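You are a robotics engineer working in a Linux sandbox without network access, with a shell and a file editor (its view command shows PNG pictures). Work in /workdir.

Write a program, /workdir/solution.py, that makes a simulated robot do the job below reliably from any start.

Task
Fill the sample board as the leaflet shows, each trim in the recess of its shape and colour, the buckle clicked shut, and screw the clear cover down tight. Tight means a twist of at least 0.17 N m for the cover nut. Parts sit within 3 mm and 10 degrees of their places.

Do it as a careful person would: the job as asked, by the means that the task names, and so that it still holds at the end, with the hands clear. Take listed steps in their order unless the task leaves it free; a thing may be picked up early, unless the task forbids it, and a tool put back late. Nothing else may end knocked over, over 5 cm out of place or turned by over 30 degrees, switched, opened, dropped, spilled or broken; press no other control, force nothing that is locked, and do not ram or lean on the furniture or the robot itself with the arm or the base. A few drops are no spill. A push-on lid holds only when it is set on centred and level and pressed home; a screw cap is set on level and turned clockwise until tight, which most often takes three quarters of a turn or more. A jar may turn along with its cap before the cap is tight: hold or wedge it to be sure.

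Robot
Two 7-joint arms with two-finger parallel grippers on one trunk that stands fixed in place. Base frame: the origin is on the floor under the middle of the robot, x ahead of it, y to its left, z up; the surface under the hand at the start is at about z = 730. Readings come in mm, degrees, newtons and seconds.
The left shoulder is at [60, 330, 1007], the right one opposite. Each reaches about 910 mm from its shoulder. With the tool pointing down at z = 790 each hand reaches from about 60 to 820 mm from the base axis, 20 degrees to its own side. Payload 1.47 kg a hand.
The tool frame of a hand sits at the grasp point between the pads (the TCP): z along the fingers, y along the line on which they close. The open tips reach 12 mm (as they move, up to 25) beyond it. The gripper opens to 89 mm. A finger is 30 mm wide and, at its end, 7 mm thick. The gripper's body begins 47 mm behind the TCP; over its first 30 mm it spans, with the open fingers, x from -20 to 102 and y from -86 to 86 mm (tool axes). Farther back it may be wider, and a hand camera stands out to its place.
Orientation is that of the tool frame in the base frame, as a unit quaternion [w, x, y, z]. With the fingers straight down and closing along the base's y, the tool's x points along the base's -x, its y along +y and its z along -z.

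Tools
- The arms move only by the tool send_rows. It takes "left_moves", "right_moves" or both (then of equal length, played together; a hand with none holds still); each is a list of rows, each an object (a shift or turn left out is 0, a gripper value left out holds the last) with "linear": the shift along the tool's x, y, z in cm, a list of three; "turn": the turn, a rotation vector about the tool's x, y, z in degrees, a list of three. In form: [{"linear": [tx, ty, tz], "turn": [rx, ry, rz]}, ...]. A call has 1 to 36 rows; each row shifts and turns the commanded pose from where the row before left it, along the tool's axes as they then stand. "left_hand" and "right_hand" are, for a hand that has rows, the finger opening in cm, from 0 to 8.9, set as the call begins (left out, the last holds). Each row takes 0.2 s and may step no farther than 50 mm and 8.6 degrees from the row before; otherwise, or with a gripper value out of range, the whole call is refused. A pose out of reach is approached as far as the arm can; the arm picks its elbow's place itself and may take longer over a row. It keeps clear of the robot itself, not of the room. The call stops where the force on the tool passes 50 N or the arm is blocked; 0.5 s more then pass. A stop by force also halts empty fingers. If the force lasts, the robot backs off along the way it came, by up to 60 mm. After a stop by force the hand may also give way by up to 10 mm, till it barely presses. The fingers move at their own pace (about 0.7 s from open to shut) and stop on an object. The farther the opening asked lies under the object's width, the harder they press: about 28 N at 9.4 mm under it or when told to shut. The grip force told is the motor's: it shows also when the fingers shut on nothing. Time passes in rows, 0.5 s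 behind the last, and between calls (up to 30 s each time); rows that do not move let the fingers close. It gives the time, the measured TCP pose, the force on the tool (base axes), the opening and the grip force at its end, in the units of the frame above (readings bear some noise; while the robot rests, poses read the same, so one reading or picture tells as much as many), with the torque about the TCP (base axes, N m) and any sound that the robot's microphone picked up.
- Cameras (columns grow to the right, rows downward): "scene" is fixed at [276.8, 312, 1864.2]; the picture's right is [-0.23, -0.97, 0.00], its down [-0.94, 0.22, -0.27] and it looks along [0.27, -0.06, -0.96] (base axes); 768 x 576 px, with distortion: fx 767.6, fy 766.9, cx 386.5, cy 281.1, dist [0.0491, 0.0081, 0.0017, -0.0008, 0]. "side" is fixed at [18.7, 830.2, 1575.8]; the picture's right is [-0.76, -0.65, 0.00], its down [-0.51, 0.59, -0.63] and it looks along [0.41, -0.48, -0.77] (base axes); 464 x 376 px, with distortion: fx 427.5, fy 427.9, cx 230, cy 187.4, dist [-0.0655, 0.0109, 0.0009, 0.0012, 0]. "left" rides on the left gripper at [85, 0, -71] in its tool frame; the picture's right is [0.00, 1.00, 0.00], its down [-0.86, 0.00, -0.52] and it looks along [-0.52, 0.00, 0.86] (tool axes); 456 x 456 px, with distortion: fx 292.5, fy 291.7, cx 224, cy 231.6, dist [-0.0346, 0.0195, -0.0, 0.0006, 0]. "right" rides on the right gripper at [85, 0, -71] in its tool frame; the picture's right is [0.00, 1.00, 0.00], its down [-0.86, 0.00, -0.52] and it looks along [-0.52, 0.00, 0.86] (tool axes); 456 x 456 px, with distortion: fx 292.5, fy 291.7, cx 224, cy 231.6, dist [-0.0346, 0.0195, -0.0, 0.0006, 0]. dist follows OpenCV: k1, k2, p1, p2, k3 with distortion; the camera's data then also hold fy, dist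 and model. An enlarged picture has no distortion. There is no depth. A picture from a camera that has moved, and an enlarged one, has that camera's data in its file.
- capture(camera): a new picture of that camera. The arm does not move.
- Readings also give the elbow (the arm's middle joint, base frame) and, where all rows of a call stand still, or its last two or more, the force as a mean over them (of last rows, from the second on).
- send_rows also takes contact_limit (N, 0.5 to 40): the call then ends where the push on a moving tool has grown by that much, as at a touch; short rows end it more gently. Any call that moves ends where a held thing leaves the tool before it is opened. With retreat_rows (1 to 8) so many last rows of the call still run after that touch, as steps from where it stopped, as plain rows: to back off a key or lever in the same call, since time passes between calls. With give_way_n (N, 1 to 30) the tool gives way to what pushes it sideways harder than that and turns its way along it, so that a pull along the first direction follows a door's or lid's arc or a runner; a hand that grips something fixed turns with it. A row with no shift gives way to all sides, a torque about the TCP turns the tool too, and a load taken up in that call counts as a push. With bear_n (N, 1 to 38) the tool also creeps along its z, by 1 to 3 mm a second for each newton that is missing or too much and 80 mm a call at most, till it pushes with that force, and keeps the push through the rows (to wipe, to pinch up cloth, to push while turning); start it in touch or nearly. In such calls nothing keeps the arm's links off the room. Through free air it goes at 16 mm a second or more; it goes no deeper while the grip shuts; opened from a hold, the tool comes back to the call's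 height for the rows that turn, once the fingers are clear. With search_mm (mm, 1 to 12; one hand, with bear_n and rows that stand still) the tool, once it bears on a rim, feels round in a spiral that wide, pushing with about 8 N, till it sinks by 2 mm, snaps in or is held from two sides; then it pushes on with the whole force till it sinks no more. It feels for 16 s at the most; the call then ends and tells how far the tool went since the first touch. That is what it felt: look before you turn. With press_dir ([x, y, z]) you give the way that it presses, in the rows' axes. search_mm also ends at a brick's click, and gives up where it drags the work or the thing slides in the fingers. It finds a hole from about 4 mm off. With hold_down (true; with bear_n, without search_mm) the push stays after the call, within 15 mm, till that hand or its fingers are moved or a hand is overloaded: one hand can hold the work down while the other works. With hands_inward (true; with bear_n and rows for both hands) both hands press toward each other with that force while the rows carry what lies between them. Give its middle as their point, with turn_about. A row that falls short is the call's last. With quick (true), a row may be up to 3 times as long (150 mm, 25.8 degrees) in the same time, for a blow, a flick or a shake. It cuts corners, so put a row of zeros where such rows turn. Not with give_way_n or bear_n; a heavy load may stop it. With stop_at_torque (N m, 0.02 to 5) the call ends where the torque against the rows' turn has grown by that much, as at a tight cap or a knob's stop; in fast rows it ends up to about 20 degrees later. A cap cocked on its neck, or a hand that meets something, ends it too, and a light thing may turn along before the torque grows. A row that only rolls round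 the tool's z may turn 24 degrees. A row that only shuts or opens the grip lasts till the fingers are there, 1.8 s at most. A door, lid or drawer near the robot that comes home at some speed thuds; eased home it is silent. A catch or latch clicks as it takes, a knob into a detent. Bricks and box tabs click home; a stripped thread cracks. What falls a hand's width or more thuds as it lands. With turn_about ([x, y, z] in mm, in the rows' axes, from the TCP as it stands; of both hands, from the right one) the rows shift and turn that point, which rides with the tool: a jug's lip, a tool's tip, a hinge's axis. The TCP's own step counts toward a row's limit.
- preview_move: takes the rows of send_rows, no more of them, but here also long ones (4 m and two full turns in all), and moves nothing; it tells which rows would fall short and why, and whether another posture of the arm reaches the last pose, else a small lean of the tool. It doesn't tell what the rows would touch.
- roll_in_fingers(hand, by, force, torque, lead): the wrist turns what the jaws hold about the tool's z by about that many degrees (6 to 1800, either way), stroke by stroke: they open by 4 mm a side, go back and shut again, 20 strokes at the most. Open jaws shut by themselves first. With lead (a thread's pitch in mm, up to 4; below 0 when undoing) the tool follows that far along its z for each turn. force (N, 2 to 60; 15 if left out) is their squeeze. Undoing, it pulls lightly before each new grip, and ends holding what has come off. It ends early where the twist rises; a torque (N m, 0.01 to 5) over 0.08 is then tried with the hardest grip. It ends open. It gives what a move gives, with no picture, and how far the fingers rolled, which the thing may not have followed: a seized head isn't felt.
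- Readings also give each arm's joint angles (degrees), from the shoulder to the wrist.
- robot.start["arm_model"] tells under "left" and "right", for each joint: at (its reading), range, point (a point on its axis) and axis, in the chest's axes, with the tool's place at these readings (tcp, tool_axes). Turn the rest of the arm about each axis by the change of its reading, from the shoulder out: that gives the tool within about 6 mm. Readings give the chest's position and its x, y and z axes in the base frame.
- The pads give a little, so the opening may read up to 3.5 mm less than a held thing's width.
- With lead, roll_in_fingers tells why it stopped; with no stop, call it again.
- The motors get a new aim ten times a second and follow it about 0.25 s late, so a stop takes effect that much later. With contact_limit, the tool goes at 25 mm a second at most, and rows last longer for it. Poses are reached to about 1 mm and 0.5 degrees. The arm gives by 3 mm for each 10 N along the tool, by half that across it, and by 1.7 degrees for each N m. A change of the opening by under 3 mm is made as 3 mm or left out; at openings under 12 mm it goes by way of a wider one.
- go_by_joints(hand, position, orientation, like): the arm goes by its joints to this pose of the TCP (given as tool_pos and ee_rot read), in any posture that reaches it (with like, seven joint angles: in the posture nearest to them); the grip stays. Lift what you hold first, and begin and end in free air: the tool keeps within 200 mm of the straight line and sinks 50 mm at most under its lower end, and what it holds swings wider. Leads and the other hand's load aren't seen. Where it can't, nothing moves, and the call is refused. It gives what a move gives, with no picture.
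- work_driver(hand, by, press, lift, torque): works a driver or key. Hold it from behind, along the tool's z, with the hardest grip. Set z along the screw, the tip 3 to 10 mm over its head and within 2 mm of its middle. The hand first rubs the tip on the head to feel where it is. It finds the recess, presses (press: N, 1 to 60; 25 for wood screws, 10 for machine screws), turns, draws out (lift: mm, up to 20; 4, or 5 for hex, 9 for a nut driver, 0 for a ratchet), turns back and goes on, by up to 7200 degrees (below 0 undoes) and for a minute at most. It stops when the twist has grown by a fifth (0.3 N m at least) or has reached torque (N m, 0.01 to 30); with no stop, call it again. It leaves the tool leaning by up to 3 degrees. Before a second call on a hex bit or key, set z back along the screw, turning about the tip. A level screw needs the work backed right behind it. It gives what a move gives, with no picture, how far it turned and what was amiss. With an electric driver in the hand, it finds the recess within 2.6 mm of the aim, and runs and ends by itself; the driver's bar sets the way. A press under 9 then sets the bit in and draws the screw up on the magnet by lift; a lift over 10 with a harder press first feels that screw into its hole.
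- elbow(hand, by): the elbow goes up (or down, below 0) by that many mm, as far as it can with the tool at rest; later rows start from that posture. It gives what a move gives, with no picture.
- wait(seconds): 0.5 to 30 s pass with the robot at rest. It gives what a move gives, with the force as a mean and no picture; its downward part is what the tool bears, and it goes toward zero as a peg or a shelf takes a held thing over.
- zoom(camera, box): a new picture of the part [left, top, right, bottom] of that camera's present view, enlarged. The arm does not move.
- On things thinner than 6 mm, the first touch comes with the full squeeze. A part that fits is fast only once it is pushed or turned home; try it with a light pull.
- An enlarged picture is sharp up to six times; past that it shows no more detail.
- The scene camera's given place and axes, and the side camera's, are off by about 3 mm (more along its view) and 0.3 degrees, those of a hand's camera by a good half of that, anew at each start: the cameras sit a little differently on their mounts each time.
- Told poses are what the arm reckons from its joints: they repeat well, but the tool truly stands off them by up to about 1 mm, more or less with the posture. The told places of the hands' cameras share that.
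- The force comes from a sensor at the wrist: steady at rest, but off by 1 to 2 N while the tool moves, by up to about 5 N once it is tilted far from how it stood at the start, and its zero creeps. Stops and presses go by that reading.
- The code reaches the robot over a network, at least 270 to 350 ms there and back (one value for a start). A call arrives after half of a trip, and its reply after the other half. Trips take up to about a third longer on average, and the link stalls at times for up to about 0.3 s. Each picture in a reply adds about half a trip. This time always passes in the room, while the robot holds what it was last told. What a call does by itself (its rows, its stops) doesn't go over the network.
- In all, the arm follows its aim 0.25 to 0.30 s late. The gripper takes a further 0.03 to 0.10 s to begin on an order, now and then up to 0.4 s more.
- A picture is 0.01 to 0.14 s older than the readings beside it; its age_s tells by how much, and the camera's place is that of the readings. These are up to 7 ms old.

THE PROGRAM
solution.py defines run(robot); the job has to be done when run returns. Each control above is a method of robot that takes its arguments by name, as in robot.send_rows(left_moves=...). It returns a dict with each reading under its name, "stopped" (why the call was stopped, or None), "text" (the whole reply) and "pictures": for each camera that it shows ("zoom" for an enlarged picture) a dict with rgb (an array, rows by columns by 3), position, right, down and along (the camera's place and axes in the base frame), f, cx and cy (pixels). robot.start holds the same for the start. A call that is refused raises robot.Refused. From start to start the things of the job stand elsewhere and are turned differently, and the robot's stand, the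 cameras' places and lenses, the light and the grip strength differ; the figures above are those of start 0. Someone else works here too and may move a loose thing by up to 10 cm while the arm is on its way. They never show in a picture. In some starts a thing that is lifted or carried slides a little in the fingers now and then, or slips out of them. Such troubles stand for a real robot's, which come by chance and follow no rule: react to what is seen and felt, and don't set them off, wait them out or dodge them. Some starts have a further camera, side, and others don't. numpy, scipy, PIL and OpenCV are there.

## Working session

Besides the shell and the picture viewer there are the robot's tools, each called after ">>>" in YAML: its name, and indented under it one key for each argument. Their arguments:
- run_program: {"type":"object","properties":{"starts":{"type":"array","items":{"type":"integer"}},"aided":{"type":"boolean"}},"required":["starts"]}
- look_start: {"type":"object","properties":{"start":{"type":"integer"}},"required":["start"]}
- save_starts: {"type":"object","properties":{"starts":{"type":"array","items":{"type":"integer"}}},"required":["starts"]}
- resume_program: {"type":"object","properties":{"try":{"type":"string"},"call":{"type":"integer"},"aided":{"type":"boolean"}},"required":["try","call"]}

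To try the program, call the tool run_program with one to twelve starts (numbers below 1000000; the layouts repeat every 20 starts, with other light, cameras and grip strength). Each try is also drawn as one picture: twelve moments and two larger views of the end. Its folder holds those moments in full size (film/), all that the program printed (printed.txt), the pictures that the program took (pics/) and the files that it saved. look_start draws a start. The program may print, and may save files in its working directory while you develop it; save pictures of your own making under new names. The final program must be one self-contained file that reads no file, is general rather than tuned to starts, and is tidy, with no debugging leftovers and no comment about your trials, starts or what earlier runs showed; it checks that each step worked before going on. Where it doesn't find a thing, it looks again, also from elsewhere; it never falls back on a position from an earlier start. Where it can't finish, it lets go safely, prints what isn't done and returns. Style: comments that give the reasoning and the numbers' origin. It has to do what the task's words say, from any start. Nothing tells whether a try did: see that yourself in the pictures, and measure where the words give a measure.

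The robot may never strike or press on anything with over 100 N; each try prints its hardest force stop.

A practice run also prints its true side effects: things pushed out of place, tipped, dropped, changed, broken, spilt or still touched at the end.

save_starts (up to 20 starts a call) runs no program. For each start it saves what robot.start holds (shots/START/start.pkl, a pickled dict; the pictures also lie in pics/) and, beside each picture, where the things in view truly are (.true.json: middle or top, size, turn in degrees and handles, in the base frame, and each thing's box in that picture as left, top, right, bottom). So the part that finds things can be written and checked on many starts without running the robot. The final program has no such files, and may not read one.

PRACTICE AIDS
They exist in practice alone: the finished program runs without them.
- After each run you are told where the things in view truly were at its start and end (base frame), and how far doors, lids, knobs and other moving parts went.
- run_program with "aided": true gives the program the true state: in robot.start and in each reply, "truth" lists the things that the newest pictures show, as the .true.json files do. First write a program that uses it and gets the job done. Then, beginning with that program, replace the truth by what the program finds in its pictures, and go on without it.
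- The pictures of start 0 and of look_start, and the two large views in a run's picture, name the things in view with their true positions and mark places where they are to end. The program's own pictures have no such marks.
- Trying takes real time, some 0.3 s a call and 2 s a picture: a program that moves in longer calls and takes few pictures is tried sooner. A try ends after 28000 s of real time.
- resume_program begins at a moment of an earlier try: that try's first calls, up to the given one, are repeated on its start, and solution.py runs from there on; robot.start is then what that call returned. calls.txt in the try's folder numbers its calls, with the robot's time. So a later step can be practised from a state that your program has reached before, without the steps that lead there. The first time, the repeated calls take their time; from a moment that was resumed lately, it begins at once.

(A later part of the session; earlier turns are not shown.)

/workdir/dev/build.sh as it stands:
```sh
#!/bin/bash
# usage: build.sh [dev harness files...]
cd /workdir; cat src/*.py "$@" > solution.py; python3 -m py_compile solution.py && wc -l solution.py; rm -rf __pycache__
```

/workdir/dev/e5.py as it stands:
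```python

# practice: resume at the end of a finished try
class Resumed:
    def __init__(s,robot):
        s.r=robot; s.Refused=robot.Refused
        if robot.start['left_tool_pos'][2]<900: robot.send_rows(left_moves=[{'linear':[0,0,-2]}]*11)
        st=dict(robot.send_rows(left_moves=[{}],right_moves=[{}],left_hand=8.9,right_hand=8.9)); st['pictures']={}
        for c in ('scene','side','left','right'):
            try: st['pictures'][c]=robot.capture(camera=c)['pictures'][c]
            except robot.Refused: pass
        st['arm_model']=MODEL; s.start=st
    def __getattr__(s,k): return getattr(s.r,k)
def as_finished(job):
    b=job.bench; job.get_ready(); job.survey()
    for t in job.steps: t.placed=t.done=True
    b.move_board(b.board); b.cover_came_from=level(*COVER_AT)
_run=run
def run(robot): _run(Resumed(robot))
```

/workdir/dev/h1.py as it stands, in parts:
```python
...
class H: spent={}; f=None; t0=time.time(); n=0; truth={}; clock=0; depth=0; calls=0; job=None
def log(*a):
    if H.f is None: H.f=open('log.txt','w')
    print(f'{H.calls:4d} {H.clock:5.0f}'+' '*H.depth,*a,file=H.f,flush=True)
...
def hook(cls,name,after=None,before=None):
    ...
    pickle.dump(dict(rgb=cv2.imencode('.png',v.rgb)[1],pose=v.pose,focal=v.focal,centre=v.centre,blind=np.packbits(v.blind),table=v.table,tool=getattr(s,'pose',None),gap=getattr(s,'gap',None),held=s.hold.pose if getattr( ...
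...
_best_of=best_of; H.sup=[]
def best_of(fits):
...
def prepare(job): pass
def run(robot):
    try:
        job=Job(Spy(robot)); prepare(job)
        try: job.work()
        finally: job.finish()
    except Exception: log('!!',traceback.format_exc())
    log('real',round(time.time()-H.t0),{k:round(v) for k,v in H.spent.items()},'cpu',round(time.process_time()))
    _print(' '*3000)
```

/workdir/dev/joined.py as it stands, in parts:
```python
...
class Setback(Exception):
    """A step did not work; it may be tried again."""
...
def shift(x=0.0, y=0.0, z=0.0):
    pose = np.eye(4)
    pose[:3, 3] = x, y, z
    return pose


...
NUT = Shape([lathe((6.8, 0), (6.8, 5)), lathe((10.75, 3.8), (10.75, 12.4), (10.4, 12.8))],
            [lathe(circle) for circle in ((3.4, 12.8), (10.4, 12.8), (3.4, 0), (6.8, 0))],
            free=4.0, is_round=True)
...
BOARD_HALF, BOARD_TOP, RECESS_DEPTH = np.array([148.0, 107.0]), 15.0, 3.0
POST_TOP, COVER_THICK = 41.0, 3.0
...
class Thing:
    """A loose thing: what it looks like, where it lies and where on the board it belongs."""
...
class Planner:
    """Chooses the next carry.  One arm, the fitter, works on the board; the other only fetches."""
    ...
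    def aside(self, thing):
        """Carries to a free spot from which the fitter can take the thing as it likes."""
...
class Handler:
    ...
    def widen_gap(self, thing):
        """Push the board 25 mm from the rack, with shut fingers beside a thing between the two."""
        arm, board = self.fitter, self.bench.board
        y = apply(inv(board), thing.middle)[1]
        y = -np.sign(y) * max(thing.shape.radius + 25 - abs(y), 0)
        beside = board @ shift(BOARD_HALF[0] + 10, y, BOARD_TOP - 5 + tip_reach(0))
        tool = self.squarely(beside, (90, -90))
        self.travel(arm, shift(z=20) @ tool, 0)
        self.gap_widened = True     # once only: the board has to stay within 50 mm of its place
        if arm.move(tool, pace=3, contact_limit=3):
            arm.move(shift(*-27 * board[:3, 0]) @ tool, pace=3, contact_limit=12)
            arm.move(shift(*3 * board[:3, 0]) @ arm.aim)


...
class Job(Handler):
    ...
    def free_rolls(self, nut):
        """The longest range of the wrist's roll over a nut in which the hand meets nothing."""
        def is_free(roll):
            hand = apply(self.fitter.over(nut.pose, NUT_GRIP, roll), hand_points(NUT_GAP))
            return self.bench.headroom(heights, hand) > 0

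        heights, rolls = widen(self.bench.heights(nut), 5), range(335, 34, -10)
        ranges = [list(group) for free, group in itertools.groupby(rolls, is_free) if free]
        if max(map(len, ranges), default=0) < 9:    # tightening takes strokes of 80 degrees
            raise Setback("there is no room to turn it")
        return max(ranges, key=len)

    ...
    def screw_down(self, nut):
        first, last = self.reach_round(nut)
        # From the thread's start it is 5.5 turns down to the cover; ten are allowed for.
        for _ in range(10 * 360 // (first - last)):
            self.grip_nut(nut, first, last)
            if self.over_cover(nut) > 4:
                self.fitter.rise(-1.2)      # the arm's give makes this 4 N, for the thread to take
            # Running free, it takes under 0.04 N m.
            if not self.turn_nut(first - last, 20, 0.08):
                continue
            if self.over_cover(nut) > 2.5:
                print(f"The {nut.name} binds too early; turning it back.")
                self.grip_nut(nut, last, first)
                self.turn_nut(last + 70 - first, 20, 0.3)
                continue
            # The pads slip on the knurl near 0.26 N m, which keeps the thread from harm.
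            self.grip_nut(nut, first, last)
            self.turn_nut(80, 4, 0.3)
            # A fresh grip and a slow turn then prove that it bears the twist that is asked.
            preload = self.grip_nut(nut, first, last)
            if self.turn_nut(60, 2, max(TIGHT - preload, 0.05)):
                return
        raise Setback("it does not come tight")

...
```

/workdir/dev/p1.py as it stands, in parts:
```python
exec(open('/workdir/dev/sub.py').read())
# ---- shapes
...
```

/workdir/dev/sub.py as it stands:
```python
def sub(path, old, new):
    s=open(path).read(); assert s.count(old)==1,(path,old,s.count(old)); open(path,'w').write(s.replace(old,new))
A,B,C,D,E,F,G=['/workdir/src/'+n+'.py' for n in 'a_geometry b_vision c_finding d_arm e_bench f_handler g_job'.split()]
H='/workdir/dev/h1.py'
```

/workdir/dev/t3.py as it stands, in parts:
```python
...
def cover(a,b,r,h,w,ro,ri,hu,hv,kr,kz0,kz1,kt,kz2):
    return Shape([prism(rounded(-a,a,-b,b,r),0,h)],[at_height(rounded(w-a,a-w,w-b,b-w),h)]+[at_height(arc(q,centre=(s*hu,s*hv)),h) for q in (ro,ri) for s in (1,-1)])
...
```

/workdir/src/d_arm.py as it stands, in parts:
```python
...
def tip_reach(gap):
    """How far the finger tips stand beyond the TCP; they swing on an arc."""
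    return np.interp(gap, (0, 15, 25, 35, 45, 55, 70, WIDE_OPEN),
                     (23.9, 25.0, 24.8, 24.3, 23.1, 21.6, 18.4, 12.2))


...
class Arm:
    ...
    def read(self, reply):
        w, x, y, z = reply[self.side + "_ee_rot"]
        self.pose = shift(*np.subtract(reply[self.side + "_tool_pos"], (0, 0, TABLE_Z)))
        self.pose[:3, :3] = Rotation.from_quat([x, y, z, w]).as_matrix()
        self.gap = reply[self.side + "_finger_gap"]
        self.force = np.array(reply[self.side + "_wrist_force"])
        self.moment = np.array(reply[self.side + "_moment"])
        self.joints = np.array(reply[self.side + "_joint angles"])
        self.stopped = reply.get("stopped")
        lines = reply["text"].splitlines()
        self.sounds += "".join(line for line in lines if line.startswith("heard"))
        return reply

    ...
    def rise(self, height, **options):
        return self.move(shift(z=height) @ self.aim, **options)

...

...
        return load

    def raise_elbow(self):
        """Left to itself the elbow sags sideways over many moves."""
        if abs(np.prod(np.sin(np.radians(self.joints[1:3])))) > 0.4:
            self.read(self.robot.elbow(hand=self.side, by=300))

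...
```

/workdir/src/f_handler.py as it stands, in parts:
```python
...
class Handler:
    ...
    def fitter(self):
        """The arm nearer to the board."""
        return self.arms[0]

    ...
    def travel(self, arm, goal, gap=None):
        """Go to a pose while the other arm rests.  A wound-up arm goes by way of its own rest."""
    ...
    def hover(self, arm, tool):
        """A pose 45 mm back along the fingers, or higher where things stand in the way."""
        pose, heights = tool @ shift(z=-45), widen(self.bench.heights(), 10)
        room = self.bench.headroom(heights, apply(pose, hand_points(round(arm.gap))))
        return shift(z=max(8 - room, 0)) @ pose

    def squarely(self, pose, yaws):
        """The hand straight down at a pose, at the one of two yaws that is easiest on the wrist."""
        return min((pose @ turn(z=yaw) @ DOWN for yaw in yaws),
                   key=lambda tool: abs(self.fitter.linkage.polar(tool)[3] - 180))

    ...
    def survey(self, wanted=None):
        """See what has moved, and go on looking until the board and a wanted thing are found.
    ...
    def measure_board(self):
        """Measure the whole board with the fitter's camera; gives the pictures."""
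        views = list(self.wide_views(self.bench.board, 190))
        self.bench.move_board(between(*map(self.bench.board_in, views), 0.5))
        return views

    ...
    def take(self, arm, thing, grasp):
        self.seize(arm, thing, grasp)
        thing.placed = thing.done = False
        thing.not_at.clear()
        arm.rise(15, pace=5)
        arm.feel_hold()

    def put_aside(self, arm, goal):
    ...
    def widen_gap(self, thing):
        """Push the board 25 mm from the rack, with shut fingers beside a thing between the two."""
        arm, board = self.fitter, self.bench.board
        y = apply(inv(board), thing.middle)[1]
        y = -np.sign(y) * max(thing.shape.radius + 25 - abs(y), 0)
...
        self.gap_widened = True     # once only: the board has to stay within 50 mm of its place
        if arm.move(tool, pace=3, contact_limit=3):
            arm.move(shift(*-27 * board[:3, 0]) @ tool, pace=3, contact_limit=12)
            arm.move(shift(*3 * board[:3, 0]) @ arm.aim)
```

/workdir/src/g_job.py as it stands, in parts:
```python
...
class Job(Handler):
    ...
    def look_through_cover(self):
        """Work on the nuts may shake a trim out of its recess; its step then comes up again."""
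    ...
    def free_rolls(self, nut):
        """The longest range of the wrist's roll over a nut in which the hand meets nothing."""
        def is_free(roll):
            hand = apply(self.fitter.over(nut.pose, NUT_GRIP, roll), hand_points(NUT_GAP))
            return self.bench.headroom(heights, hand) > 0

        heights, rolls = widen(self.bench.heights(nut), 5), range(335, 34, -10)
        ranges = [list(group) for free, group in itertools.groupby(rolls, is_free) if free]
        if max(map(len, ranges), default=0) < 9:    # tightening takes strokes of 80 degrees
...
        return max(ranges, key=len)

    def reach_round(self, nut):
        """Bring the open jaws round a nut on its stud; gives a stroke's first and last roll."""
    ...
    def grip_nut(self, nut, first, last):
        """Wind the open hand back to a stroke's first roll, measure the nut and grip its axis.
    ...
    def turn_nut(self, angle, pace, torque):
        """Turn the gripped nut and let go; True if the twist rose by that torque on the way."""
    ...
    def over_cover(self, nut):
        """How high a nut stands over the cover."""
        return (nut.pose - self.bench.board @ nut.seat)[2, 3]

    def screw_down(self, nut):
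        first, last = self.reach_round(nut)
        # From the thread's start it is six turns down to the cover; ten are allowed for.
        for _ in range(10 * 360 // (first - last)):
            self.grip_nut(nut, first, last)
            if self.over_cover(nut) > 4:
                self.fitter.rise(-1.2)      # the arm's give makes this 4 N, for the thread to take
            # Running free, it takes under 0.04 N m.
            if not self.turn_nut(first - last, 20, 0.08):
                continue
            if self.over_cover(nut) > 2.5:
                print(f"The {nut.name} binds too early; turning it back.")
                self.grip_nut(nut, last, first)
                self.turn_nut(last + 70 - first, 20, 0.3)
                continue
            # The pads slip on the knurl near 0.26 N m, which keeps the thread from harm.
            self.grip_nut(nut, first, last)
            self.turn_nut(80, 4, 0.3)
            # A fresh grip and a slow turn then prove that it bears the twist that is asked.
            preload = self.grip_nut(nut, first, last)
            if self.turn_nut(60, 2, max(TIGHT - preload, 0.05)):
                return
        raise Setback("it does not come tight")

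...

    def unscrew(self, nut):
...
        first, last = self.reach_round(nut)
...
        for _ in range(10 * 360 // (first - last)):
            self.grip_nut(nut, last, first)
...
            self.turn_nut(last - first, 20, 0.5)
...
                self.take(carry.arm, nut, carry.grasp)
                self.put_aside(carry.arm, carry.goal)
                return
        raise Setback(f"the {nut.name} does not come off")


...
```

```bash
cd /workdir && cp dev/solution_050.py solution.py; grep -v "  turn" runs/$(ls runs | tail -1)/log.txt | cut -c1-140 | tail -n +9
```

```text
  39  1561 survey [566.44 251.87   0.  ] yaw -89.9 tilt 0.0 missing ['blue rope lock', 'green rope lock', 'yellow rope lock', 'red rope lock
  48  1561 recheck lost [] board True
  48  1561 survey [566.43 251.87   0.  ] yaw -89.8 tilt 0.0 missing [] sup [0.72, 0.9] view 9
  49  1584 set out left [  8. 414. 320. 180.  -0.  -0.] [ -8. -13.  -0. 117.  -0.  76.   0.]
  58  1599   nut [-0.93  0.01  1.19] 335 preload -0.03 21.6 sup [0.81] view 11
  68  1612   nut [-0.88 -0.26  1.01] 335 preload 0.01 22.0 sup [0.79] view 13
  78  1630   nut [-0.95 -0.21  1.12] 335 preload -0.06 22.0 sup [0.84] view 15
  81  1637 DONE screw_down near cover nut
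 122  1660 !! PRINT The 38 mm strap ring has left its recess.
 122  1660 through cover [0.75, 0.83, 0.89, 0.88, 0.87, 0.3, 0.82, 0.82, 0.93, 0.89, 0.94, 0.77, 0.91, 0.96, 0.94] 47
 131  1686   nut [-0.86 -0.11  0.91] 35 preload 0.0 22.0 sup [0.91, 0.96, 0.94, 0.76] view 49
 141  1704   nut [-0.85 -0.53  2.16] 35 preload 0.01 21.2 sup [0.85] view 51
 151  1721   nut [-0.69 -0.33  2.74] 35 preload 0.01 21.2 sup [0.8] view 53
 161  1738   nut [-0.9  -0.46  3.57] 35 preload 0.0 21.2 sup [0.85] view 55
 171  1756   nut [-0.74 -0.57  4.57] 35 preload 0.0 21.2 sup [0.85] view 57
 181  1773   nut [-0.71 -0.51  5.25] 35 preload 0.0 21.2 sup [0.81] view 59
 191  1791   nut [-0.7  -0.34  5.98] 35 preload 0.0 21.2 sup [0.81] view 61
 200  1814  take far cover nut left square polar [-20. 639.  79.  80.   0.  -0.] gap 34 21.5 22.0 27.5 N held [-0.28 -0.   28.67] F [-1.  -0
 202  1822 !! SETBACK in pass_over the left hand did not get where it should sup [] view 62
 202  1822 !! goal [445.04  44.73  43.67] yaw 98.5 tilt 180.0 at [468.   49.3  69.3] yaw 99.4 tilt 178.3 [ 23.6  18.9  11.3 123.8  -7.8  36.
 202  1822 !! PRINT Setback with the 38 mm strap ring: the left hand did not get where it should.
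 203  1825 !! stopped send_rows stopped in row 6 (left hand): the held thing left the tool; the commanded pose is now the measured one
 203  1825 !! SETBACK in pass_over the left hand did not get where it should sup [] view 62
 203  1825 !! goal [444.86  44.76  48.67] yaw 60.0 tilt 180.0 at [458.7  37.7  69.7] yaw 78.7 tilt 178.8 [ 20.3  19.4  16.3 123.5  -9.9  37.
 204  1826 emptied [('far cover nut', 21.2)]
 216  1837 recheck lost ['38 mm strap ring'] board False
 216  1837 survey None missing ['38 mm strap ring', 'far cover nut'] sup [0.7, 0.91] view 63
 225  1837 survey None missing ['38 mm strap ring', 'far cover nut'] sup [0.37, 0.07] view 64
 226  1853 set out left [ 20. 399. 320. 180.  -0.  -0.] [-20. -16.  -0. 120.   0.  76.  -0.]
 231  1856 survey None missing ['38 mm strap ring', 'far cover nut'] sup [0.42, 0.01] view 65
 236  1862 survey [463.41 215.54   0.  ] yaw -126.8 tilt 0.0 missing ['38 mm strap ring', 'far cover nut'] sup [0.59, 0.01, 0.28, 0.44] view
 236  1862 !! guess 38 mm strap ring [412. 106.  44.] yaw 0.0 tilt 0.0
 236  1862 !! SETBACK in seat_trim there is no room to turn it sup [] view 66
 236  1862 !! PRINT Setback with the 38 mm strap ring: there is no room to turn it.
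 247  1873 recheck lost ['38 mm strap ring'] board False
 247  1873 survey None missing ['38 mm strap ring', 'far cover nut'] sup [0.7, 0.91] view 67
 256  1873 survey None missing ['38 mm strap ring', 'far cover nut'] sup [0.37, 0.07] view 68
 257  1888 set out left [ 20. 400. 320. 180.   0.  -0.] [-20. -16.  -0. 119.  -0.  76.   0.]
 262  1891 survey None missing ['38 mm strap ring', 'far cover nut'] sup [0.43, 0.01] view 69
 267  1898 survey [463.68 215.49   0.  ] yaw -126.9 tilt 0.0 missing ['38 mm strap ring'] sup [0.57, 0.01, 0.28, 0.45] view 70
 267  1898 !! guess 38 mm strap ring [413. 104.  44.] yaw 0.0 tilt 0.0
 267  1898 !! SETBACK in seat_trim there is no room to turn it sup [] view 70
 267  1898 !! PRINT Setback with the 38 mm strap ring: there is no room to turn it.
 278  1908 recheck lost ['38 mm strap ring', 'far cover nut'] board False
 278  1908 survey None missing ['38 mm strap ring', 'far cover nut'] sup [0.7, 0.91] view 71
 287  1908 survey None missing ['38 mm strap ring', 'far cover nut'] sup [0.37, 0.07] view 72
 288  1922 set out left [ 20. 400. 320. 180.  -0.   0.] [-19. -15.  -0. 119.  -0.  76.   0.]
 293  1925 survey None missing ['38 mm strap ring', 'far cover nut'] sup [0.43, 0.01] view 73
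 298  1931 survey [463.86 215.44  -0.  ] yaw -126.9 tilt 0.0 missing ['38 mm strap ring'] sup [0.59, 0.01, 0.28, 0.46] view 74
 298  1931 !! guess 38 mm strap ring [412.5 105.5  44. ] yaw 0.0 tilt 0.0
 298  1931 !! SETBACK in seat_trim there is no room to turn it sup [] view 74
 298  1931 !! PRINT Setback with the 38 mm strap ring: there is no room to turn it.
 309  1941 recheck lost ['38 mm strap ring', 'far cover nut'] board False
 309  1941 survey None missing ['38 mm strap ring', 'far cover nut'] sup [0.7, 0.91] view 75
 318  1941 survey None missing ['38 mm strap ring', 'far cover nut'] sup [0.37, 0.07] view 76
 319  1956 set out left [ 20. 400. 320. 180.  -0.   0.] [-20. -15.   0. 119.   0.  76.   0.]
 324  1958 survey None missing ['38 mm strap ring', 'far cover nut'] sup [0.43, 0.01] view 77
 329  1964 survey [463.73 215.27   0.  ] yaw -127.1 tilt 0.0 missing ['38 mm strap ring'] sup [0.58, 0.01, 0.22, 0.47] view 78
 329  1964 !! guess 38 mm strap ring [413.  105.5  44. ] yaw 0.0 tilt 0.0
 329  1964 !! SETBACK in seat_trim there is no room to turn it sup [] view 78
 329  1964 !! PRINT Setback with the 38 mm strap ring: there is no room to turn it.
 340  1974 recheck lost ['38 mm strap ring', 'far cover nut'] board False
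 340  1974 survey None missing ['38 mm strap ring', 'far cover nut'] sup [0.7, 0.91] view 79
 349  1974 survey None missing ['38 mm strap ring', 'far cover nut'] sup [0.37, 0.07] view 80
 350  1990 set out left [ 20. 399. 320. 180.  -0.  -0.] [-20. -16.  -0. 120.   0.  76.  -0.]
 355  1993 survey None missing ['38 mm strap ring', 'far cover nut'] sup [0.44, 0.01] view 81
 360  1999 survey [463.65 215.62   0.  ] yaw -126.9 tilt 0.0 missing ['38 mm strap ring'] sup [0.59, 0.01, 0.28, 0.45] view 82
 360  1999 !! guess 38 mm strap ring [413.  105.5  44. ] yaw 0.0 tilt 0.0
 360  1999 !! SETBACK in seat_trim there is no room to turn it sup [] view 82
 360  1999 !! PRINT Setback with the 38 mm strap ring: there is no room to turn it.
 371  2009 recheck lost ['38 mm strap ring', 'far cover nut'] board False
 371  2009 survey None missing ['38 mm strap ring', 'far cover nut'] sup [0.7, 0.9] view 83
 380  2009 survey None missing ['38 mm strap ring', 'far cover nut'] sup [0.37, 0.07] view 84
 381  2025 set out left [ 20. 400. 320. 180.  -0.  -0.] [-20. -16.  -0. 119.   0.  76.   0.]
 386  2028 survey None missing ['38 mm strap ring', 'far cover nut'] sup [0.44, 0.01] view 85
 391  2034 survey [463.77 215.62   0.  ] yaw -126.9 tilt 0.0 missing ['38 mm strap ring', 'far cover nut'] sup [0.56, 0.01, 0.27, 0.43] view
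 391  2034 !! guess 38 mm strap ring [413.5 104.   44. ] yaw 0.0 tilt 0.0
 391  2034 !! SETBACK in seat_trim there is no room to turn it sup [] view 86
 391  2034 !! PRINT Setback with the 38 mm strap ring: there is no room to turn it.
 402  2044 recheck lost ['38 mm strap ring'] board False
 402  2044 survey None missing ['38 mm strap ring', 'far cover nut'] sup [0.71, 0.91] view 87
 411  2044 survey None missing ['38 mm strap ring', 'far cover nut'] sup [0.37, 0.07] view 88
 412  2059 set out left [ 20. 400. 320. 180.  -0.   0.] [-20. -15.  -0. 119.  -0.  76.   0.]
 417  2061 survey None missing ['38 mm strap ring', 'far cover nut'] sup [0.41, 0.01] view 89
 422  2067 survey [463.6  215.63   0.  ] yaw -126.9 tilt 0.0 missing ['38 mm strap ring', 'far cover nut'] sup [0.53, 0.01, 0.21, 0.45] view
 422  2067 !! guess 38 mm strap ring [412.5 104.   44. ] yaw 0.0 tilt 0.0
 422  2067 !! SETBACK in seat_trim there is no room to turn it sup [] view 90
 422  2067 !! PRINT Setback with the 38 mm strap ring: there is no room to turn it.
 433  2077 recheck lost ['38 mm strap ring'] board False
 433  2077 survey None missing ['38 mm strap ring', 'far cover nut'] sup [0.7, 0.91] view 91
 442  2077 survey None missing ['38 mm strap ring', 'far cover nut'] sup [0.37, 0.07] view 92
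 443  2092 set out left [ 20. 399. 320. 180.  -0.  -0.] [-20. -16.  -0. 119.  -0.  76.   0.]
 448  2096 survey None missing ['38 mm strap ring', 'far cover nut'] sup [0.44, 0.01] view 93
 453  2102 survey [463.68 215.43   0.  ] yaw -126.8 tilt 0.0 missing ['38 mm strap ring', 'far cover nut'] sup [0.58, 0.01, 0.27, 0.43] view
 453  2102 !! guess far cover nut None
 458  2108 survey [463.68 215.43   0.  ] yaw -126.8 tilt 0.0 missing ['38 mm strap ring', 'far cover nut'] sup [0.36, 0.0] view 95
 458  2108 !! guess far cover nut [482.5  64.   44. ] yaw 0.0 tilt 0.0
 466  2132 !! SETBACK in locate the far cover nut is not where it was sup [0.15, 0.26, 0.26, 0.3] view 99
 466  2132 !! PRINT Setback with the far cover nut: the far cover nut is not where it was.
 477  2144 recheck lost [] board False
 477  2144 survey None missing ['38 mm strap ring', 'far cover nut'] sup [0.7, 0.91] view 100
 486  2144 survey None missing ['38 mm strap ring', 'far cover nut'] sup [0.37, 0.07] view 101
 487  2160 set out left [ 20. 399. 320. 180.  -0.   0.] [-19. -15.  -1. 119.  -0.  76.   0.]
 492  2163 survey None missing ['38 mm strap ring', 'far cover nut'] sup [0.43, 0.01] view 102
 497  2169 survey [463.62 215.59   0.  ] yaw -126.8 tilt 0.0 missing ['38 mm strap ring', 'far cover nut'] sup [0.58, 0.01, 0.26, 0.44] view
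 497  2169 !! guess far cover nut None
 502  2176 survey [463.62 215.59   0.  ] yaw -126.8 tilt 0.0 missing ['38 mm strap ring', 'far cover nut'] sup [0.33, 0.0] view 104
 502  2176 !! guess far cover nut None
 507  2182 survey [463.62 215.59   0.  ] yaw -126.8 tilt 0.0 missing ['far cover nut'] sup [0.46, 0.0] view 105
 507  2182 !! guess far cover nut [434.5  64.5  44. ] yaw 0.0 tilt 0.0
 515  2205 !! SETBACK in locate the far cover nut is not where it was sup [0.12, 0.21, 0.22, 0.22] view 109
 515  2205 !! PRINT Setback with the far cover nut: the far cover nut is not where it was.
 526  2218 recheck lost ['38 mm strap ring'] board False
 526  2218 survey None missing ['38 mm strap ring', 'far cover nut'] sup [0.7, 0.91] view 110
 535  2218 survey None missing ['38 mm strap ring', 'far cover nut'] sup [0.37, 0.07] view 111
 536  2233 set out left [ 20. 400. 320. 180.   0.   0.] [-20. -15.  -0. 119.  -0.  76.  -0.]
 541  2235 survey None missing ['38 mm strap ring', 'far cover nut'] sup [0.43, 0.01] view 112
 546  2241 survey [463.71 215.64   0.  ] yaw -126.9 tilt 0.0 missing ['38 mm strap ring', 'far cover nut'] sup [0.59, 0.01, 0.26, 0.44] view
 546  2241 !! guess far cover nut None
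 551  2248 survey [463.71 215.64   0.  ] yaw -126.9 tilt 0.0 missing ['38 mm strap ring', 'far cover nut'] sup [0.37, 0.0] view 114
 551  2248 !! guess far cover nut None
 556  2255 survey [463.71 215.64   0.  ] yaw -126.9 tilt 0.0 missing ['38 mm strap ring', 'far cover nut'] sup [0.45, 0.0] view 115
 556  2255 !! guess far cover nut None
 561  2262 survey [463.71 215.64   0.  ] yaw -126.9 tilt 0.0 missing ['38 mm strap ring', 'far cover nut'] sup [0.44, 0.45] view 116
 561  2262 !! guess far cover nut [415.   1.   0.] yaw 0.0 tilt 0.0
 564  2277 set out right [-20. 400. 320. 180.   0.   0.] [-20. -15.  -0. 119.   0.  76.  -0.]
 569  2280 survey [463.71 215.64   0.  ] yaw -126.9 tilt 0.0 missing ['38 mm strap ring', 'far cover nut'] sup [0.0, 0.0] view 117
 574  2286 survey [463.71 215.64   0.  ] yaw -126.9 tilt 0.0 missing ['38 mm strap ring', 'far cover nut'] sup [0.0, 0.0] view 118
 579  2291 survey [463.71 215.64   0.  ] yaw -126.9 tilt 0.0 missing ['38 mm strap ring', 'far cover nut'] sup [0.0, 0.0] view 119
 584  2297 survey [463.71 215.64   0.  ] yaw -126.9 tilt 0.0 missing ['38 mm strap ring', 'far cover nut'] sup [0.39, 0.0] view 120
 589  2304 survey [463.71 215.64   0.  ] yaw -126.9 tilt 0.0 missing ['38 mm strap ring', 'far cover nut'] sup [0.0, 0.0] view 121
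 593  2321 set out left [-43. 483. 321. 180.   0.   0.] [ 35.   1.   8. 102.  -0.  77.   0.]
 601  2341 !! SETBACK in locate the far cover nut is not where it was sup [0.03, 0.15, 0.21, 0.21] view 125
 601  2341 !! PRINT Setback with the far cover nut: the far cover nut is not where it was.
 613  2356 recheck lost [] board False
 613  2356 survey None missing ['38 mm strap ring', 'far cover nut'] sup [0.7, 0.91] view 126
 622  2356 survey None missing ['38 mm strap ring', 'far cover nut'] sup [0.37, 0.07] view 127
 623  2371 set out left [ 20. 400. 320. 180.  -0.  -0.] [-20. -16.   0. 119.   0.  76.  -0.]
 628  2374 survey None missing ['38 mm strap ring', 'far cover nut'] sup [0.42, 0.01] view 128
 633  2381 survey [463.73 215.35   0.  ] yaw -126.8 tilt 0.0 missing ['38 mm strap ring', 'far cover nut'] sup [0.52, 0.01, 0.16, 0.46] view
 633  2381 !! guess far cover nut None
 638  2388 survey [463.73 215.35   0.  ] yaw -126.8 tilt 0.0 missing ['38 mm strap ring', 'far cover nut'] sup [0.0, 0.0] view 130
 638  2388 !! guess far cover nut None
 643  2394 survey [463.73 215.35   0.  ] yaw -126.8 tilt 0.0 missing ['38 mm strap ring', 'far cover nut'] sup [0.44, 0.0] view 131
 643  2394 !! guess far cover nut None
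 648  2402 survey [463.73 215.35   0.  ] yaw -126.8 tilt 0.0 missing ['38 mm strap ring', 'far cover nut'] sup [0.4, 0.5] view 132
 648  2402 !! guess far cover nut None
 651  2416 set out right [-20. 400. 320. 180.   0.  -0.] [-20. -16.  -0. 119.  -0.  76.   0.]
 656  2419 survey [463.73 215.35   0.  ] yaw -126.8 tilt 0.0 missing ['38 mm strap ring', 'far cover nut'] sup [0.0, 0.0] view 133
 656  2419 !! guess far cover nut None
 661  2426 survey [463.73 215.35   0.  ] yaw -126.8 tilt 0.0 missing ['38 mm strap ring', 'far cover nut'] sup [0.0, 0.0] view 134
 661  2426 !! guess far cover nut None
 666  2432 survey [463.73 215.35   0.  ] yaw -126.8 tilt 0.0 missing ['38 mm strap ring', 'far cover nut'] sup [0.0, 0.0] view 135
 666  2432 !! guess far cover nut None
 671  2438 survey [463.73 215.35   0.  ] yaw -126.8 tilt 0.0 missing ['38 mm strap ring', 'far cover nut'] sup [0.43, 0.0] view 136
 671  2438 !! guess far cover nut [434.5  43.   44. ] yaw 0.0 tilt 0.0
 679  2461 !! SETBACK in locate the far cover nut is not where it was sup [0.1, 0.23, 0.23, 0.24] view 140
 679  2461 !! PRINT Setback with the far cover nut: the far cover nut is not where it was.
 691  2476 recheck lost [] board False
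 691  2476 survey None missing ['38 mm strap ring', 'far cover nut'] sup [0.7, 0.91] view 141
 700  2476 survey None missing ['38 mm strap ring', 'far cover nut'] sup [0.37, 0.07] view 142
 701  2490 set out left [ 20. 400. 320. 180.  -0.   0.] [-20. -15.   0. 119.   0.  76.   0.]
 706  2493 survey None missing ['38 mm strap ring', 'far cover nut'] sup [0.43, 0.01] view 143
 711  2499 survey [463.55 215.63   0.  ] yaw -126.8 tilt 0.0 missing ['38 mm strap ring', 'far cover nut'] sup [0.59, 0.01, 0.28, 0.44] view
 711  2499 !! guess far cover nut None
 716  2506 survey [463.55 215.63   0.  ] yaw -126.8 tilt 0.0 missing ['38 mm strap ring', 'far cover nut'] sup [0.37, 0.0] view 145
 716  2506 !! guess far cover nut None
 721  2513 survey [463.55 215.63   0.  ] yaw -126.8 tilt 0.0 missing ['far cover nut'] sup [0.46, 0.0] view 146
 721  2513 !! guess far cover nut None
 726  2521 survey [463.55 215.63   0.  ] yaw -126.8 tilt 0.0 missing ['far cover nut'] sup [0.46] view 147
 726  2521 !! guess far cover nut None
 729  2535 set out right [-20. 399. 320. 180.   0.  -0.] [-20. -16.  -1. 119.  -0.  76.   0.]
 734  2538 survey [463.55 215.63   0.  ] yaw -126.8 tilt 0.0 missing ['far cover nut'] sup [0.0] view 148
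 734  2538 !! guess far cover nut None
 739  2544 survey [463.55 215.63   0.  ] yaw -126.8 tilt 0.0 missing ['far cover nut'] sup [0.0] view 149
 739  2544 !! guess far cover nut None
 744  2550 survey [463.55 215.63   0.  ] yaw -126.8 tilt 0.0 missing ['far cover nut'] sup [0.0] view 150
 744  2550 !! guess far cover nut None
 749  2556 survey [463.55 215.63   0.  ] yaw -126.8 tilt 0.0 missing ['far cover nut'] sup [0.0] view 151
 749  2556 !! guess far cover nut None
 754  2563 survey [463.55 215.63   0.  ] yaw -126.8 tilt 0.0 missing ['far cover nut'] sup [0.0] view 152
 754  2563 !! guess far cover nut None
 754  2563 !! PRINT Setback with the far cover nut: the far cover nut is nowhere to be seen.
 765  2574 recheck lost ['38 mm strap ring'] board False
 765  2574 survey None missing ['38 mm strap ring', 'far cover nut'] sup [0.71, 0.91] view 153
 774  2574 survey None missing ['38 mm strap ring', 'far cover nut'] sup [0.37, 0.07] view 154
 775  2588 set out left [ 20. 400. 320. 180.  -0.  -0.] [-20. -16.  -0. 119.  -0.  76.  -0.]
 780  2591 survey None missing ['38 mm strap ring', 'far cover nut'] sup [0.44, 0.01] view 155
 785  2597 survey [463.6  215.61   0.  ] yaw -126.8 tilt 0.0 missing ['38 mm strap ring', 'far cover nut'] sup [0.58, 0.01, 0.27, 0.45] view
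 785  2597 !! guess far cover nut None
 790  2604 survey [463.6  215.61   0.  ] yaw -126.8 tilt 0.0 missing ['38 mm strap ring', 'far cover nut'] sup [0.33, 0.0] view 157
 790  2604 !! guess far cover nut [483.5  64.   44. ] yaw 0.0 tilt 0.0
 791  2611 !! stopped send_rows stopped in row 8 (left hand): the force on the tool passed its limit at 69 N (the readings are from after th
 791  2611 !! SETBACK in pass_over the left hand did not get where it should sup [] view 157
 791  2611 !! goal [368.85  89.17  53.9 ] yaw 143.2 tilt 180.0 at [369.2  89.   60.8] yaw 143.2 tilt 179.6 [ 10.1   5.4  27.1 145.   -4.   3
 791  2611 !! PRINT Setback with the far cover nut: the left hand did not get where it should.
 802  2620 recheck lost ['far cover nut'] board False
 802  2620 survey None missing ['38 mm strap ring', 'far cover nut'] sup [0.7, 0.91] view 158
 811  2620 survey None missing ['38 mm strap ring', 'far cover nut'] sup [0.37, 0.07] view 159
 812  2635 set out left [ 20. 399. 320. 180.  -0.   0.] [-20. -16.  -0. 119.   0.  76.  -0.]
 817  2639 survey None missing ['38 mm strap ring', 'far cover nut'] sup [0.43, 0.01] view 160
 822  2645 survey [463.69 215.39   0.  ] yaw -126.8 tilt 0.0 missing ['38 mm strap ring'] sup [0.57, 0.01, 0.27, 0.45] view 161
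 822  2645 !! mere look far cover nut [478.54 407.77   0.  ] yaw 5.6 tilt 0.0
 830  2668 !! SETBACK in locate the far cover nut is not where it was sup [0.06, 0.19, 0.2, 0.28] view 165
 830  2668 !! PRINT Setback with the far cover nut: the far cover nut is not where it was.
 841  2678 recheck lost [] board False
 841  2678 survey None missing ['38 mm strap ring', 'far cover nut'] sup [0.7, 0.91] view 166
 850  2678 survey None missing ['38 mm strap ring', 'far cover nut'] sup [0.37, 0.07] view 167
 851  2693 set out left [ 20. 400. 320. 180.   0.   0.] [-20. -15.  -0. 119.   0.  76.   0.]
 856  2695 survey None missing ['38 mm strap ring', 'far cover nut'] sup [0.42, 0.01] view 168
 861  2701 survey [463.53 215.41   0.  ] yaw -126.8 tilt 0.0 missing ['38 mm strap ring', 'far cover nut'] sup [0.57, 0.01, 0.25, 0.23] view
 861  2701 !! guess far cover nut None
 866  2708 survey [463.53 215.41   0.  ] yaw -126.8 tilt 0.0 missing ['38 mm strap ring', 'far cover nut'] sup [0.34, 0.0] view 170
 866  2708 !! guess far cover nut [483.5  63.5  44. ] yaw 0.0 tilt 0.0
 867  2714 !! SETBACK in pass_over the left hand did not get where it should sup [] view 170
 867  2714 !! goal [368.82  88.94  53.9 ] yaw 143.2 tilt 180.0 at [369.4  88.4  60.4] yaw 143.5 tilt 179.2 [ 10.5   5.6  27.1 144.8  -6.5  3
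 867  2714 !! PRINT Setback with the far cover nut: the left hand did not get where it should.
 868  2722 !! SETBACK in pass_over the left hand did not get where it should sup [] view 170
 868  2722 !! goal [172.87 639.9  320.  ] yaw -110.0 tilt 180.0 at [177.6 643.9 310.9] yaw -110.4 tilt 179.2 [-45.9 -29.4 -18.4 130.5  -9.4 
 869  2723 !! PRINT Setback with the far cover nut: the left hand did not get where it should.
 878  2723 recheck lost ['far cover nut'] board False
 878  2723 survey None missing ['38 mm strap ring', 'far cover nut'] sup [0.7, 0.91] view 171
 887  2723 survey None missing ['38 mm strap ring', 'far cover nut'] sup [0.37, 0.07] view 172
 888  2738 set out left [ 20. 401. 320. 180.   0.   0.] [-20. -15.   0. 119.  -0.  76.   0.]
 893  2741 survey None missing ['38 mm strap ring', 'far cover nut'] sup [0.43, 0.01] view 173
 898  2747 survey [463.87 215.18   0.  ] yaw -126.8 tilt 0.0 missing ['38 mm strap ring', 'far cover nut'] sup [0.58, 0.01, 0.27, 0.22] view
 898  2747 !! guess far cover nut None
 903  2754 survey [463.87 215.18   0.  ] yaw -126.8 tilt 0.0 missing ['38 mm strap ring', 'far cover nut'] sup [0.37, 0.0] view 175
 903  2754 !! guess far cover nut [483.   63.5  44. ] yaw 0.0 tilt 0.0
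 904  2760 !! SETBACK in pass_over the left hand did not get where it should sup [] view 175
 904  2760 !! goal [369.12  88.74  53.9 ] yaw 143.2 tilt 180.0 at [370.   87.3  60.5] yaw 142.9 tilt 179.7 [ 10.2   5.7  27.3 144.8  -5.1  2
 904  2760 !! PRINT Setback with the far cover nut: the left hand did not get where it should.
 915  2768 recheck lost ['far cover nut'] board False
 915  2768 survey None missing ['38 mm strap ring', 'far cover nut'] sup [0.71, 0.91] view 176
 924  2768 survey None missing ['38 mm strap ring', 'far cover nut'] sup [0.37, 0.07] view 177
 925  2782 set out left [ 20. 400. 320. 180.  -0.   0.] [-19. -15.  -0. 119.  -0.  76.   0.]
 930  2785 survey None missing ['38 mm strap ring', 'far cover nut'] sup [0.43, 0.01] view 178
 935  2791 survey [463.76 215.4    0.  ] yaw -126.8 tilt 0.0 missing ['38 mm strap ring', 'far cover nut'] sup [0.59, 0.01, 0.28, 0.25] view
 935  2791 !! guess far cover nut None
 940  2798 survey [463.76 215.4    0.  ] yaw -126.8 tilt 0.0 missing ['38 mm strap ring', 'far cover nut'] sup [0.0, 0.0] view 180
 940  2798 !! guess far cover nut [483.5  63.5  44. ] yaw 0.0 tilt 0.0
 941  2805 !! stopped send_rows stopped in row 8 (left hand): the force on the tool passed its limit at 80 N (the readings are from after th
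 941  2805 !! SETBACK in pass_over the left hand did not get where it should sup [] view 180
 941  2805 !! goal [369.02  88.96  53.9 ] yaw 143.2 tilt 180.0 at [369.5  90.2  60.8] yaw 143.2 tilt 179.6 [ 10.2   5.5  27.  144.8  -4.3  3
 941  2805 !! PRINT Setback with the far cover nut: the left hand did not get where it should.
 952  2814 recheck lost ['far cover nut'] board False
 952  2814 survey None missing ['38 mm strap ring', 'far cover nut'] sup [0.7, 0.91] view 181
 961  2814 survey None missing ['38 mm strap ring', 'far cover nut'] sup [0.37, 0.07] view 182
 962  2828 set out left [ 20. 401. 320. 180.   0.  -0.] [-20. -15.   0. 119.  -0.  76.   0.]
 967  2831 survey None missing ['38 mm strap ring', 'far cover nut'] sup [0.42, 0.01] view 183
 972  2837 survey [463.93 215.39   0.  ] yaw -126.8 tilt 0.0 missing ['38 mm strap ring', 'far cover nut'] sup [0.58, 0.01, 0.26, 0.24] view
 972  2837 !! guess far cover nut None
 977  2844 survey [463.93 215.39   0.  ] yaw -126.8 tilt 0.0 missing ['38 mm strap ring', 'far cover nut'] sup [0.0, 0.0] view 185
 977  2844 !! guess far cover nut [482.5  63.5  44. ] yaw 0.0 tilt 0.0
 978  2852 !! stopped send_rows stopped in row 8 (left hand): the force on the tool passed its limit at 81 N (the readings are from after th
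 978  2852 !! SETBACK in pass_over the left hand did not get where it should sup [] view 185
 978  2852 !! goal [369.22  88.92  53.9 ] yaw 143.2 tilt 180.0 at [369.4  88.9  60.7] yaw 143.1 tilt 179.7 [  9.9   5.5  27.5 144.8  -4.6  3
 978  2852 !! PRINT Setback with the far cover nut: the left hand did not get where it should.
 980  2860 !! PRINT Not done: 38 mm strap ring, far cover nut.
 980  2860 real 3066 {'zoom': 494, 'go_by_joints': 67, 'send_rows': 779} cpu 179
```

```bash
cd /workdir && python3 - <<'EOF'
exec(open('dev/sub.py').read())
s=open(G).read()
a=s.index('    def unscrew(self'); b=s.index('\n\ndef run(robot)')
s=s[:a]+'''    def unscrew(self, nut):
        """Turn a nut back until a light pull no longer lifts the board, and put it aside."""
        first, last = self.reach_round(nut)
        nut.done = False
        for _ in range(10 * 360 // (first - last)):
            self.grip_nut(nut, last, first)
            free = self.over_cover(nut) > 4.5 and self.fitter.weigh() < 1
            self.turn_nut(last - first, 20, 0.5)
            if free and (carry := next(Planner(self.bench, *self.arms).aside(nut), None)):
                self.take(carry.arm, nut, carry.grasp)
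                self.put_aside(carry.arm, carry.goal)
                return
        raise Setback(f"the {nut.name} does not come off")
'''+s[b:]
open(G,'w').write(s)
sub(G,"it is 5.5 turns down","it is six turns down")
sub(G,'raise Setback("there is no room to turn it")','raise Setback(f"there is no room to turn the {nut.name}")')
sub(D,'''        self.moment = np.array(reply[self.side + "_moment"])
''','''        self.force = np.array(reply[self.side + "_wrist_force"])
        self.moment = np.array(reply[self.side + "_moment"])
''')
sub(D,'''    def raise_elbow(self):''','''    def weigh(self):
        """The force (N) that it takes to lift what the jaws grip by 3 mm; it is set down again."""
        unloaded = self.force[2]
        self.rise(3, pace=1)
        load = unloaded - self.force[2]
        self.rise(-3, pace=1)
        return load

    def raise_elbow(self):''')
sub(F,'''        beside = board @ shift(BOARD_HALF[0] + 10, y, BOARD_TOP - 5 + tip_reach(0))
        tool = self.squarely(beside, (90, -90))
        self.travel(arm, shift(z=20) @ tool, 0)
''','''        # A cover on the studs keeps the fingers off the board, so they push on its edge instead.
        z = POST_TOP - 2 if self.bench.cover.placed else BOARD_TOP - 5
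        tool = self.squarely(board @ shift(BOARD_HALF[0] + 10, y, z + tip_reach(0)), (90, -90))
        self.travel(arm, self.hover(arm, tool), 0)
''')
sub(H,"Arm.force=property(lambda s:np.array(H.last.get(s.side+'_wrist_force',(0,0,0))))\n","hook(Arm,'weigh',lambda r,b,s: log('weigh',round(r,2)))\n")
EOF
awk 'length>100' src/*.py
cat > dev/e7.py <<'EOF'
TRIES=6
def prepare(job):
    as_finished(job); job.measure_board(); job.look_through_cover()
    work=job.work
    def more():
        work()
        if all(t.done for t in job.steps):
            b=job.bench; t=Thing('x',NUT,'yellow',None); t.pose=b.board@shift(158,40,0); job.widen_gap(t); job.survey(); job.measure_board(); job.look_through_cover()
    job.work=more
EOF
dev/build.sh dev/h1.py dev/model.py dev/e5.py dev/e7.py
```

```text
2647 solution.py
```

>>> resume_program:
  try: "050_start156"
  call: 730

```text
start 156: the program ran to its end; ended at 2874 s after 826 calls; force stops 0; side effects: none; picture: runs/072_start156/film.png
truly, at the start (base frame, mm): sample rope lock middle [402.0, 90.0, 736.0], turned 130.0 degrees; sample rope lock middle [408.0, -206.0, 736.0], turned -21.0 degrees; sample rope lock middle [445.0, -18.0, 736.0], turned 3.0 degrees; sample rope lock middle [543.0, -243.0, 736.0], turned -114.0 degrees; sample rope lock middle [478.0, -133.0, 736.0], turned -78.0 degrees; narrow ladder buckle middle [545.0, -50.0, 753.0], turned -90.0 degrees; medium ladder buckle middle [545.0, -110.0, 753.0], turned -90.0 degrees; wide ladder buckle middle [545.0, 25.0, 753.0], turned -90.0 degrees; narrow strap ring middle [610.0, 35.0, 752.0], turned -90.0 degrees; medium strap ring middle [610.0, -110.0, 752.0], turned -90.0 degrees; wide strap ring middle [610.0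, -35.0, 752.0], turned -90.0 degrees; barrel toggle middle [362.0, -57.0, 743.0], turned -168.0 degrees; barrel toggle middle [413.0, 22.0, 743.0], turned 122.0 degrees; barrel toggle middle [596.0, -170.0, 737.0], turned -170.0 degrees; buckle socket middle [375.0, -112.0, 737.0], turned -12.0 degrees; board cover middle [544.0, 570.0, 743.0], turned -6.0 degrees
truly, at the end (base frame, mm): sample rope lock middle [639.0, 365.0, 748.0], turned -89.0 degrees; sample rope lock middle [639.0, 315.0, 748.0], turned -90.0 degrees; sample rope lock middle [640.0, 265.0, 748.0], turned -90.0 degrees; sample rope lock middle [640.0, 214.0, 748.0], turned -90.0 degrees; sample rope lock middle [641.0, 164.0, 748.0], turned -90.0 degrees; narrow ladder buckle middle [577.0, 382.0, 746.0], turned -89.0 degrees; medium ladder buckle middle [577.0, 344.0, 746.0], turned -89.0 degrees; wide ladder buckle middle [578.0, 297.0, 746.0], turned -90.0 degrees; narrow strap ring middle [578.0, 242.0, 745.0], turned -90.0 degrees; medium strap ring middle [578.0, 202.0, 745.0], turned -90.0 degrees; wide strap ring middle [578.0, 153.0, 745.0], turned -89.0 degrees; barrel toggle middle [507.0, 367.0, 755.0], turned 89.0 degrees; barrel toggle middle [507.0, 329.0, 755.0], turned 91.0 degrees; barrel toggle middle [507.0, 291.0, 755.0], turned -83.0 degrees; buckle socket middle [508.0, 221.0, 749.0], turned 1.0 degrees; board cover middle [567.0, 264.0, 783.0], turned -89.0 degrees
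```

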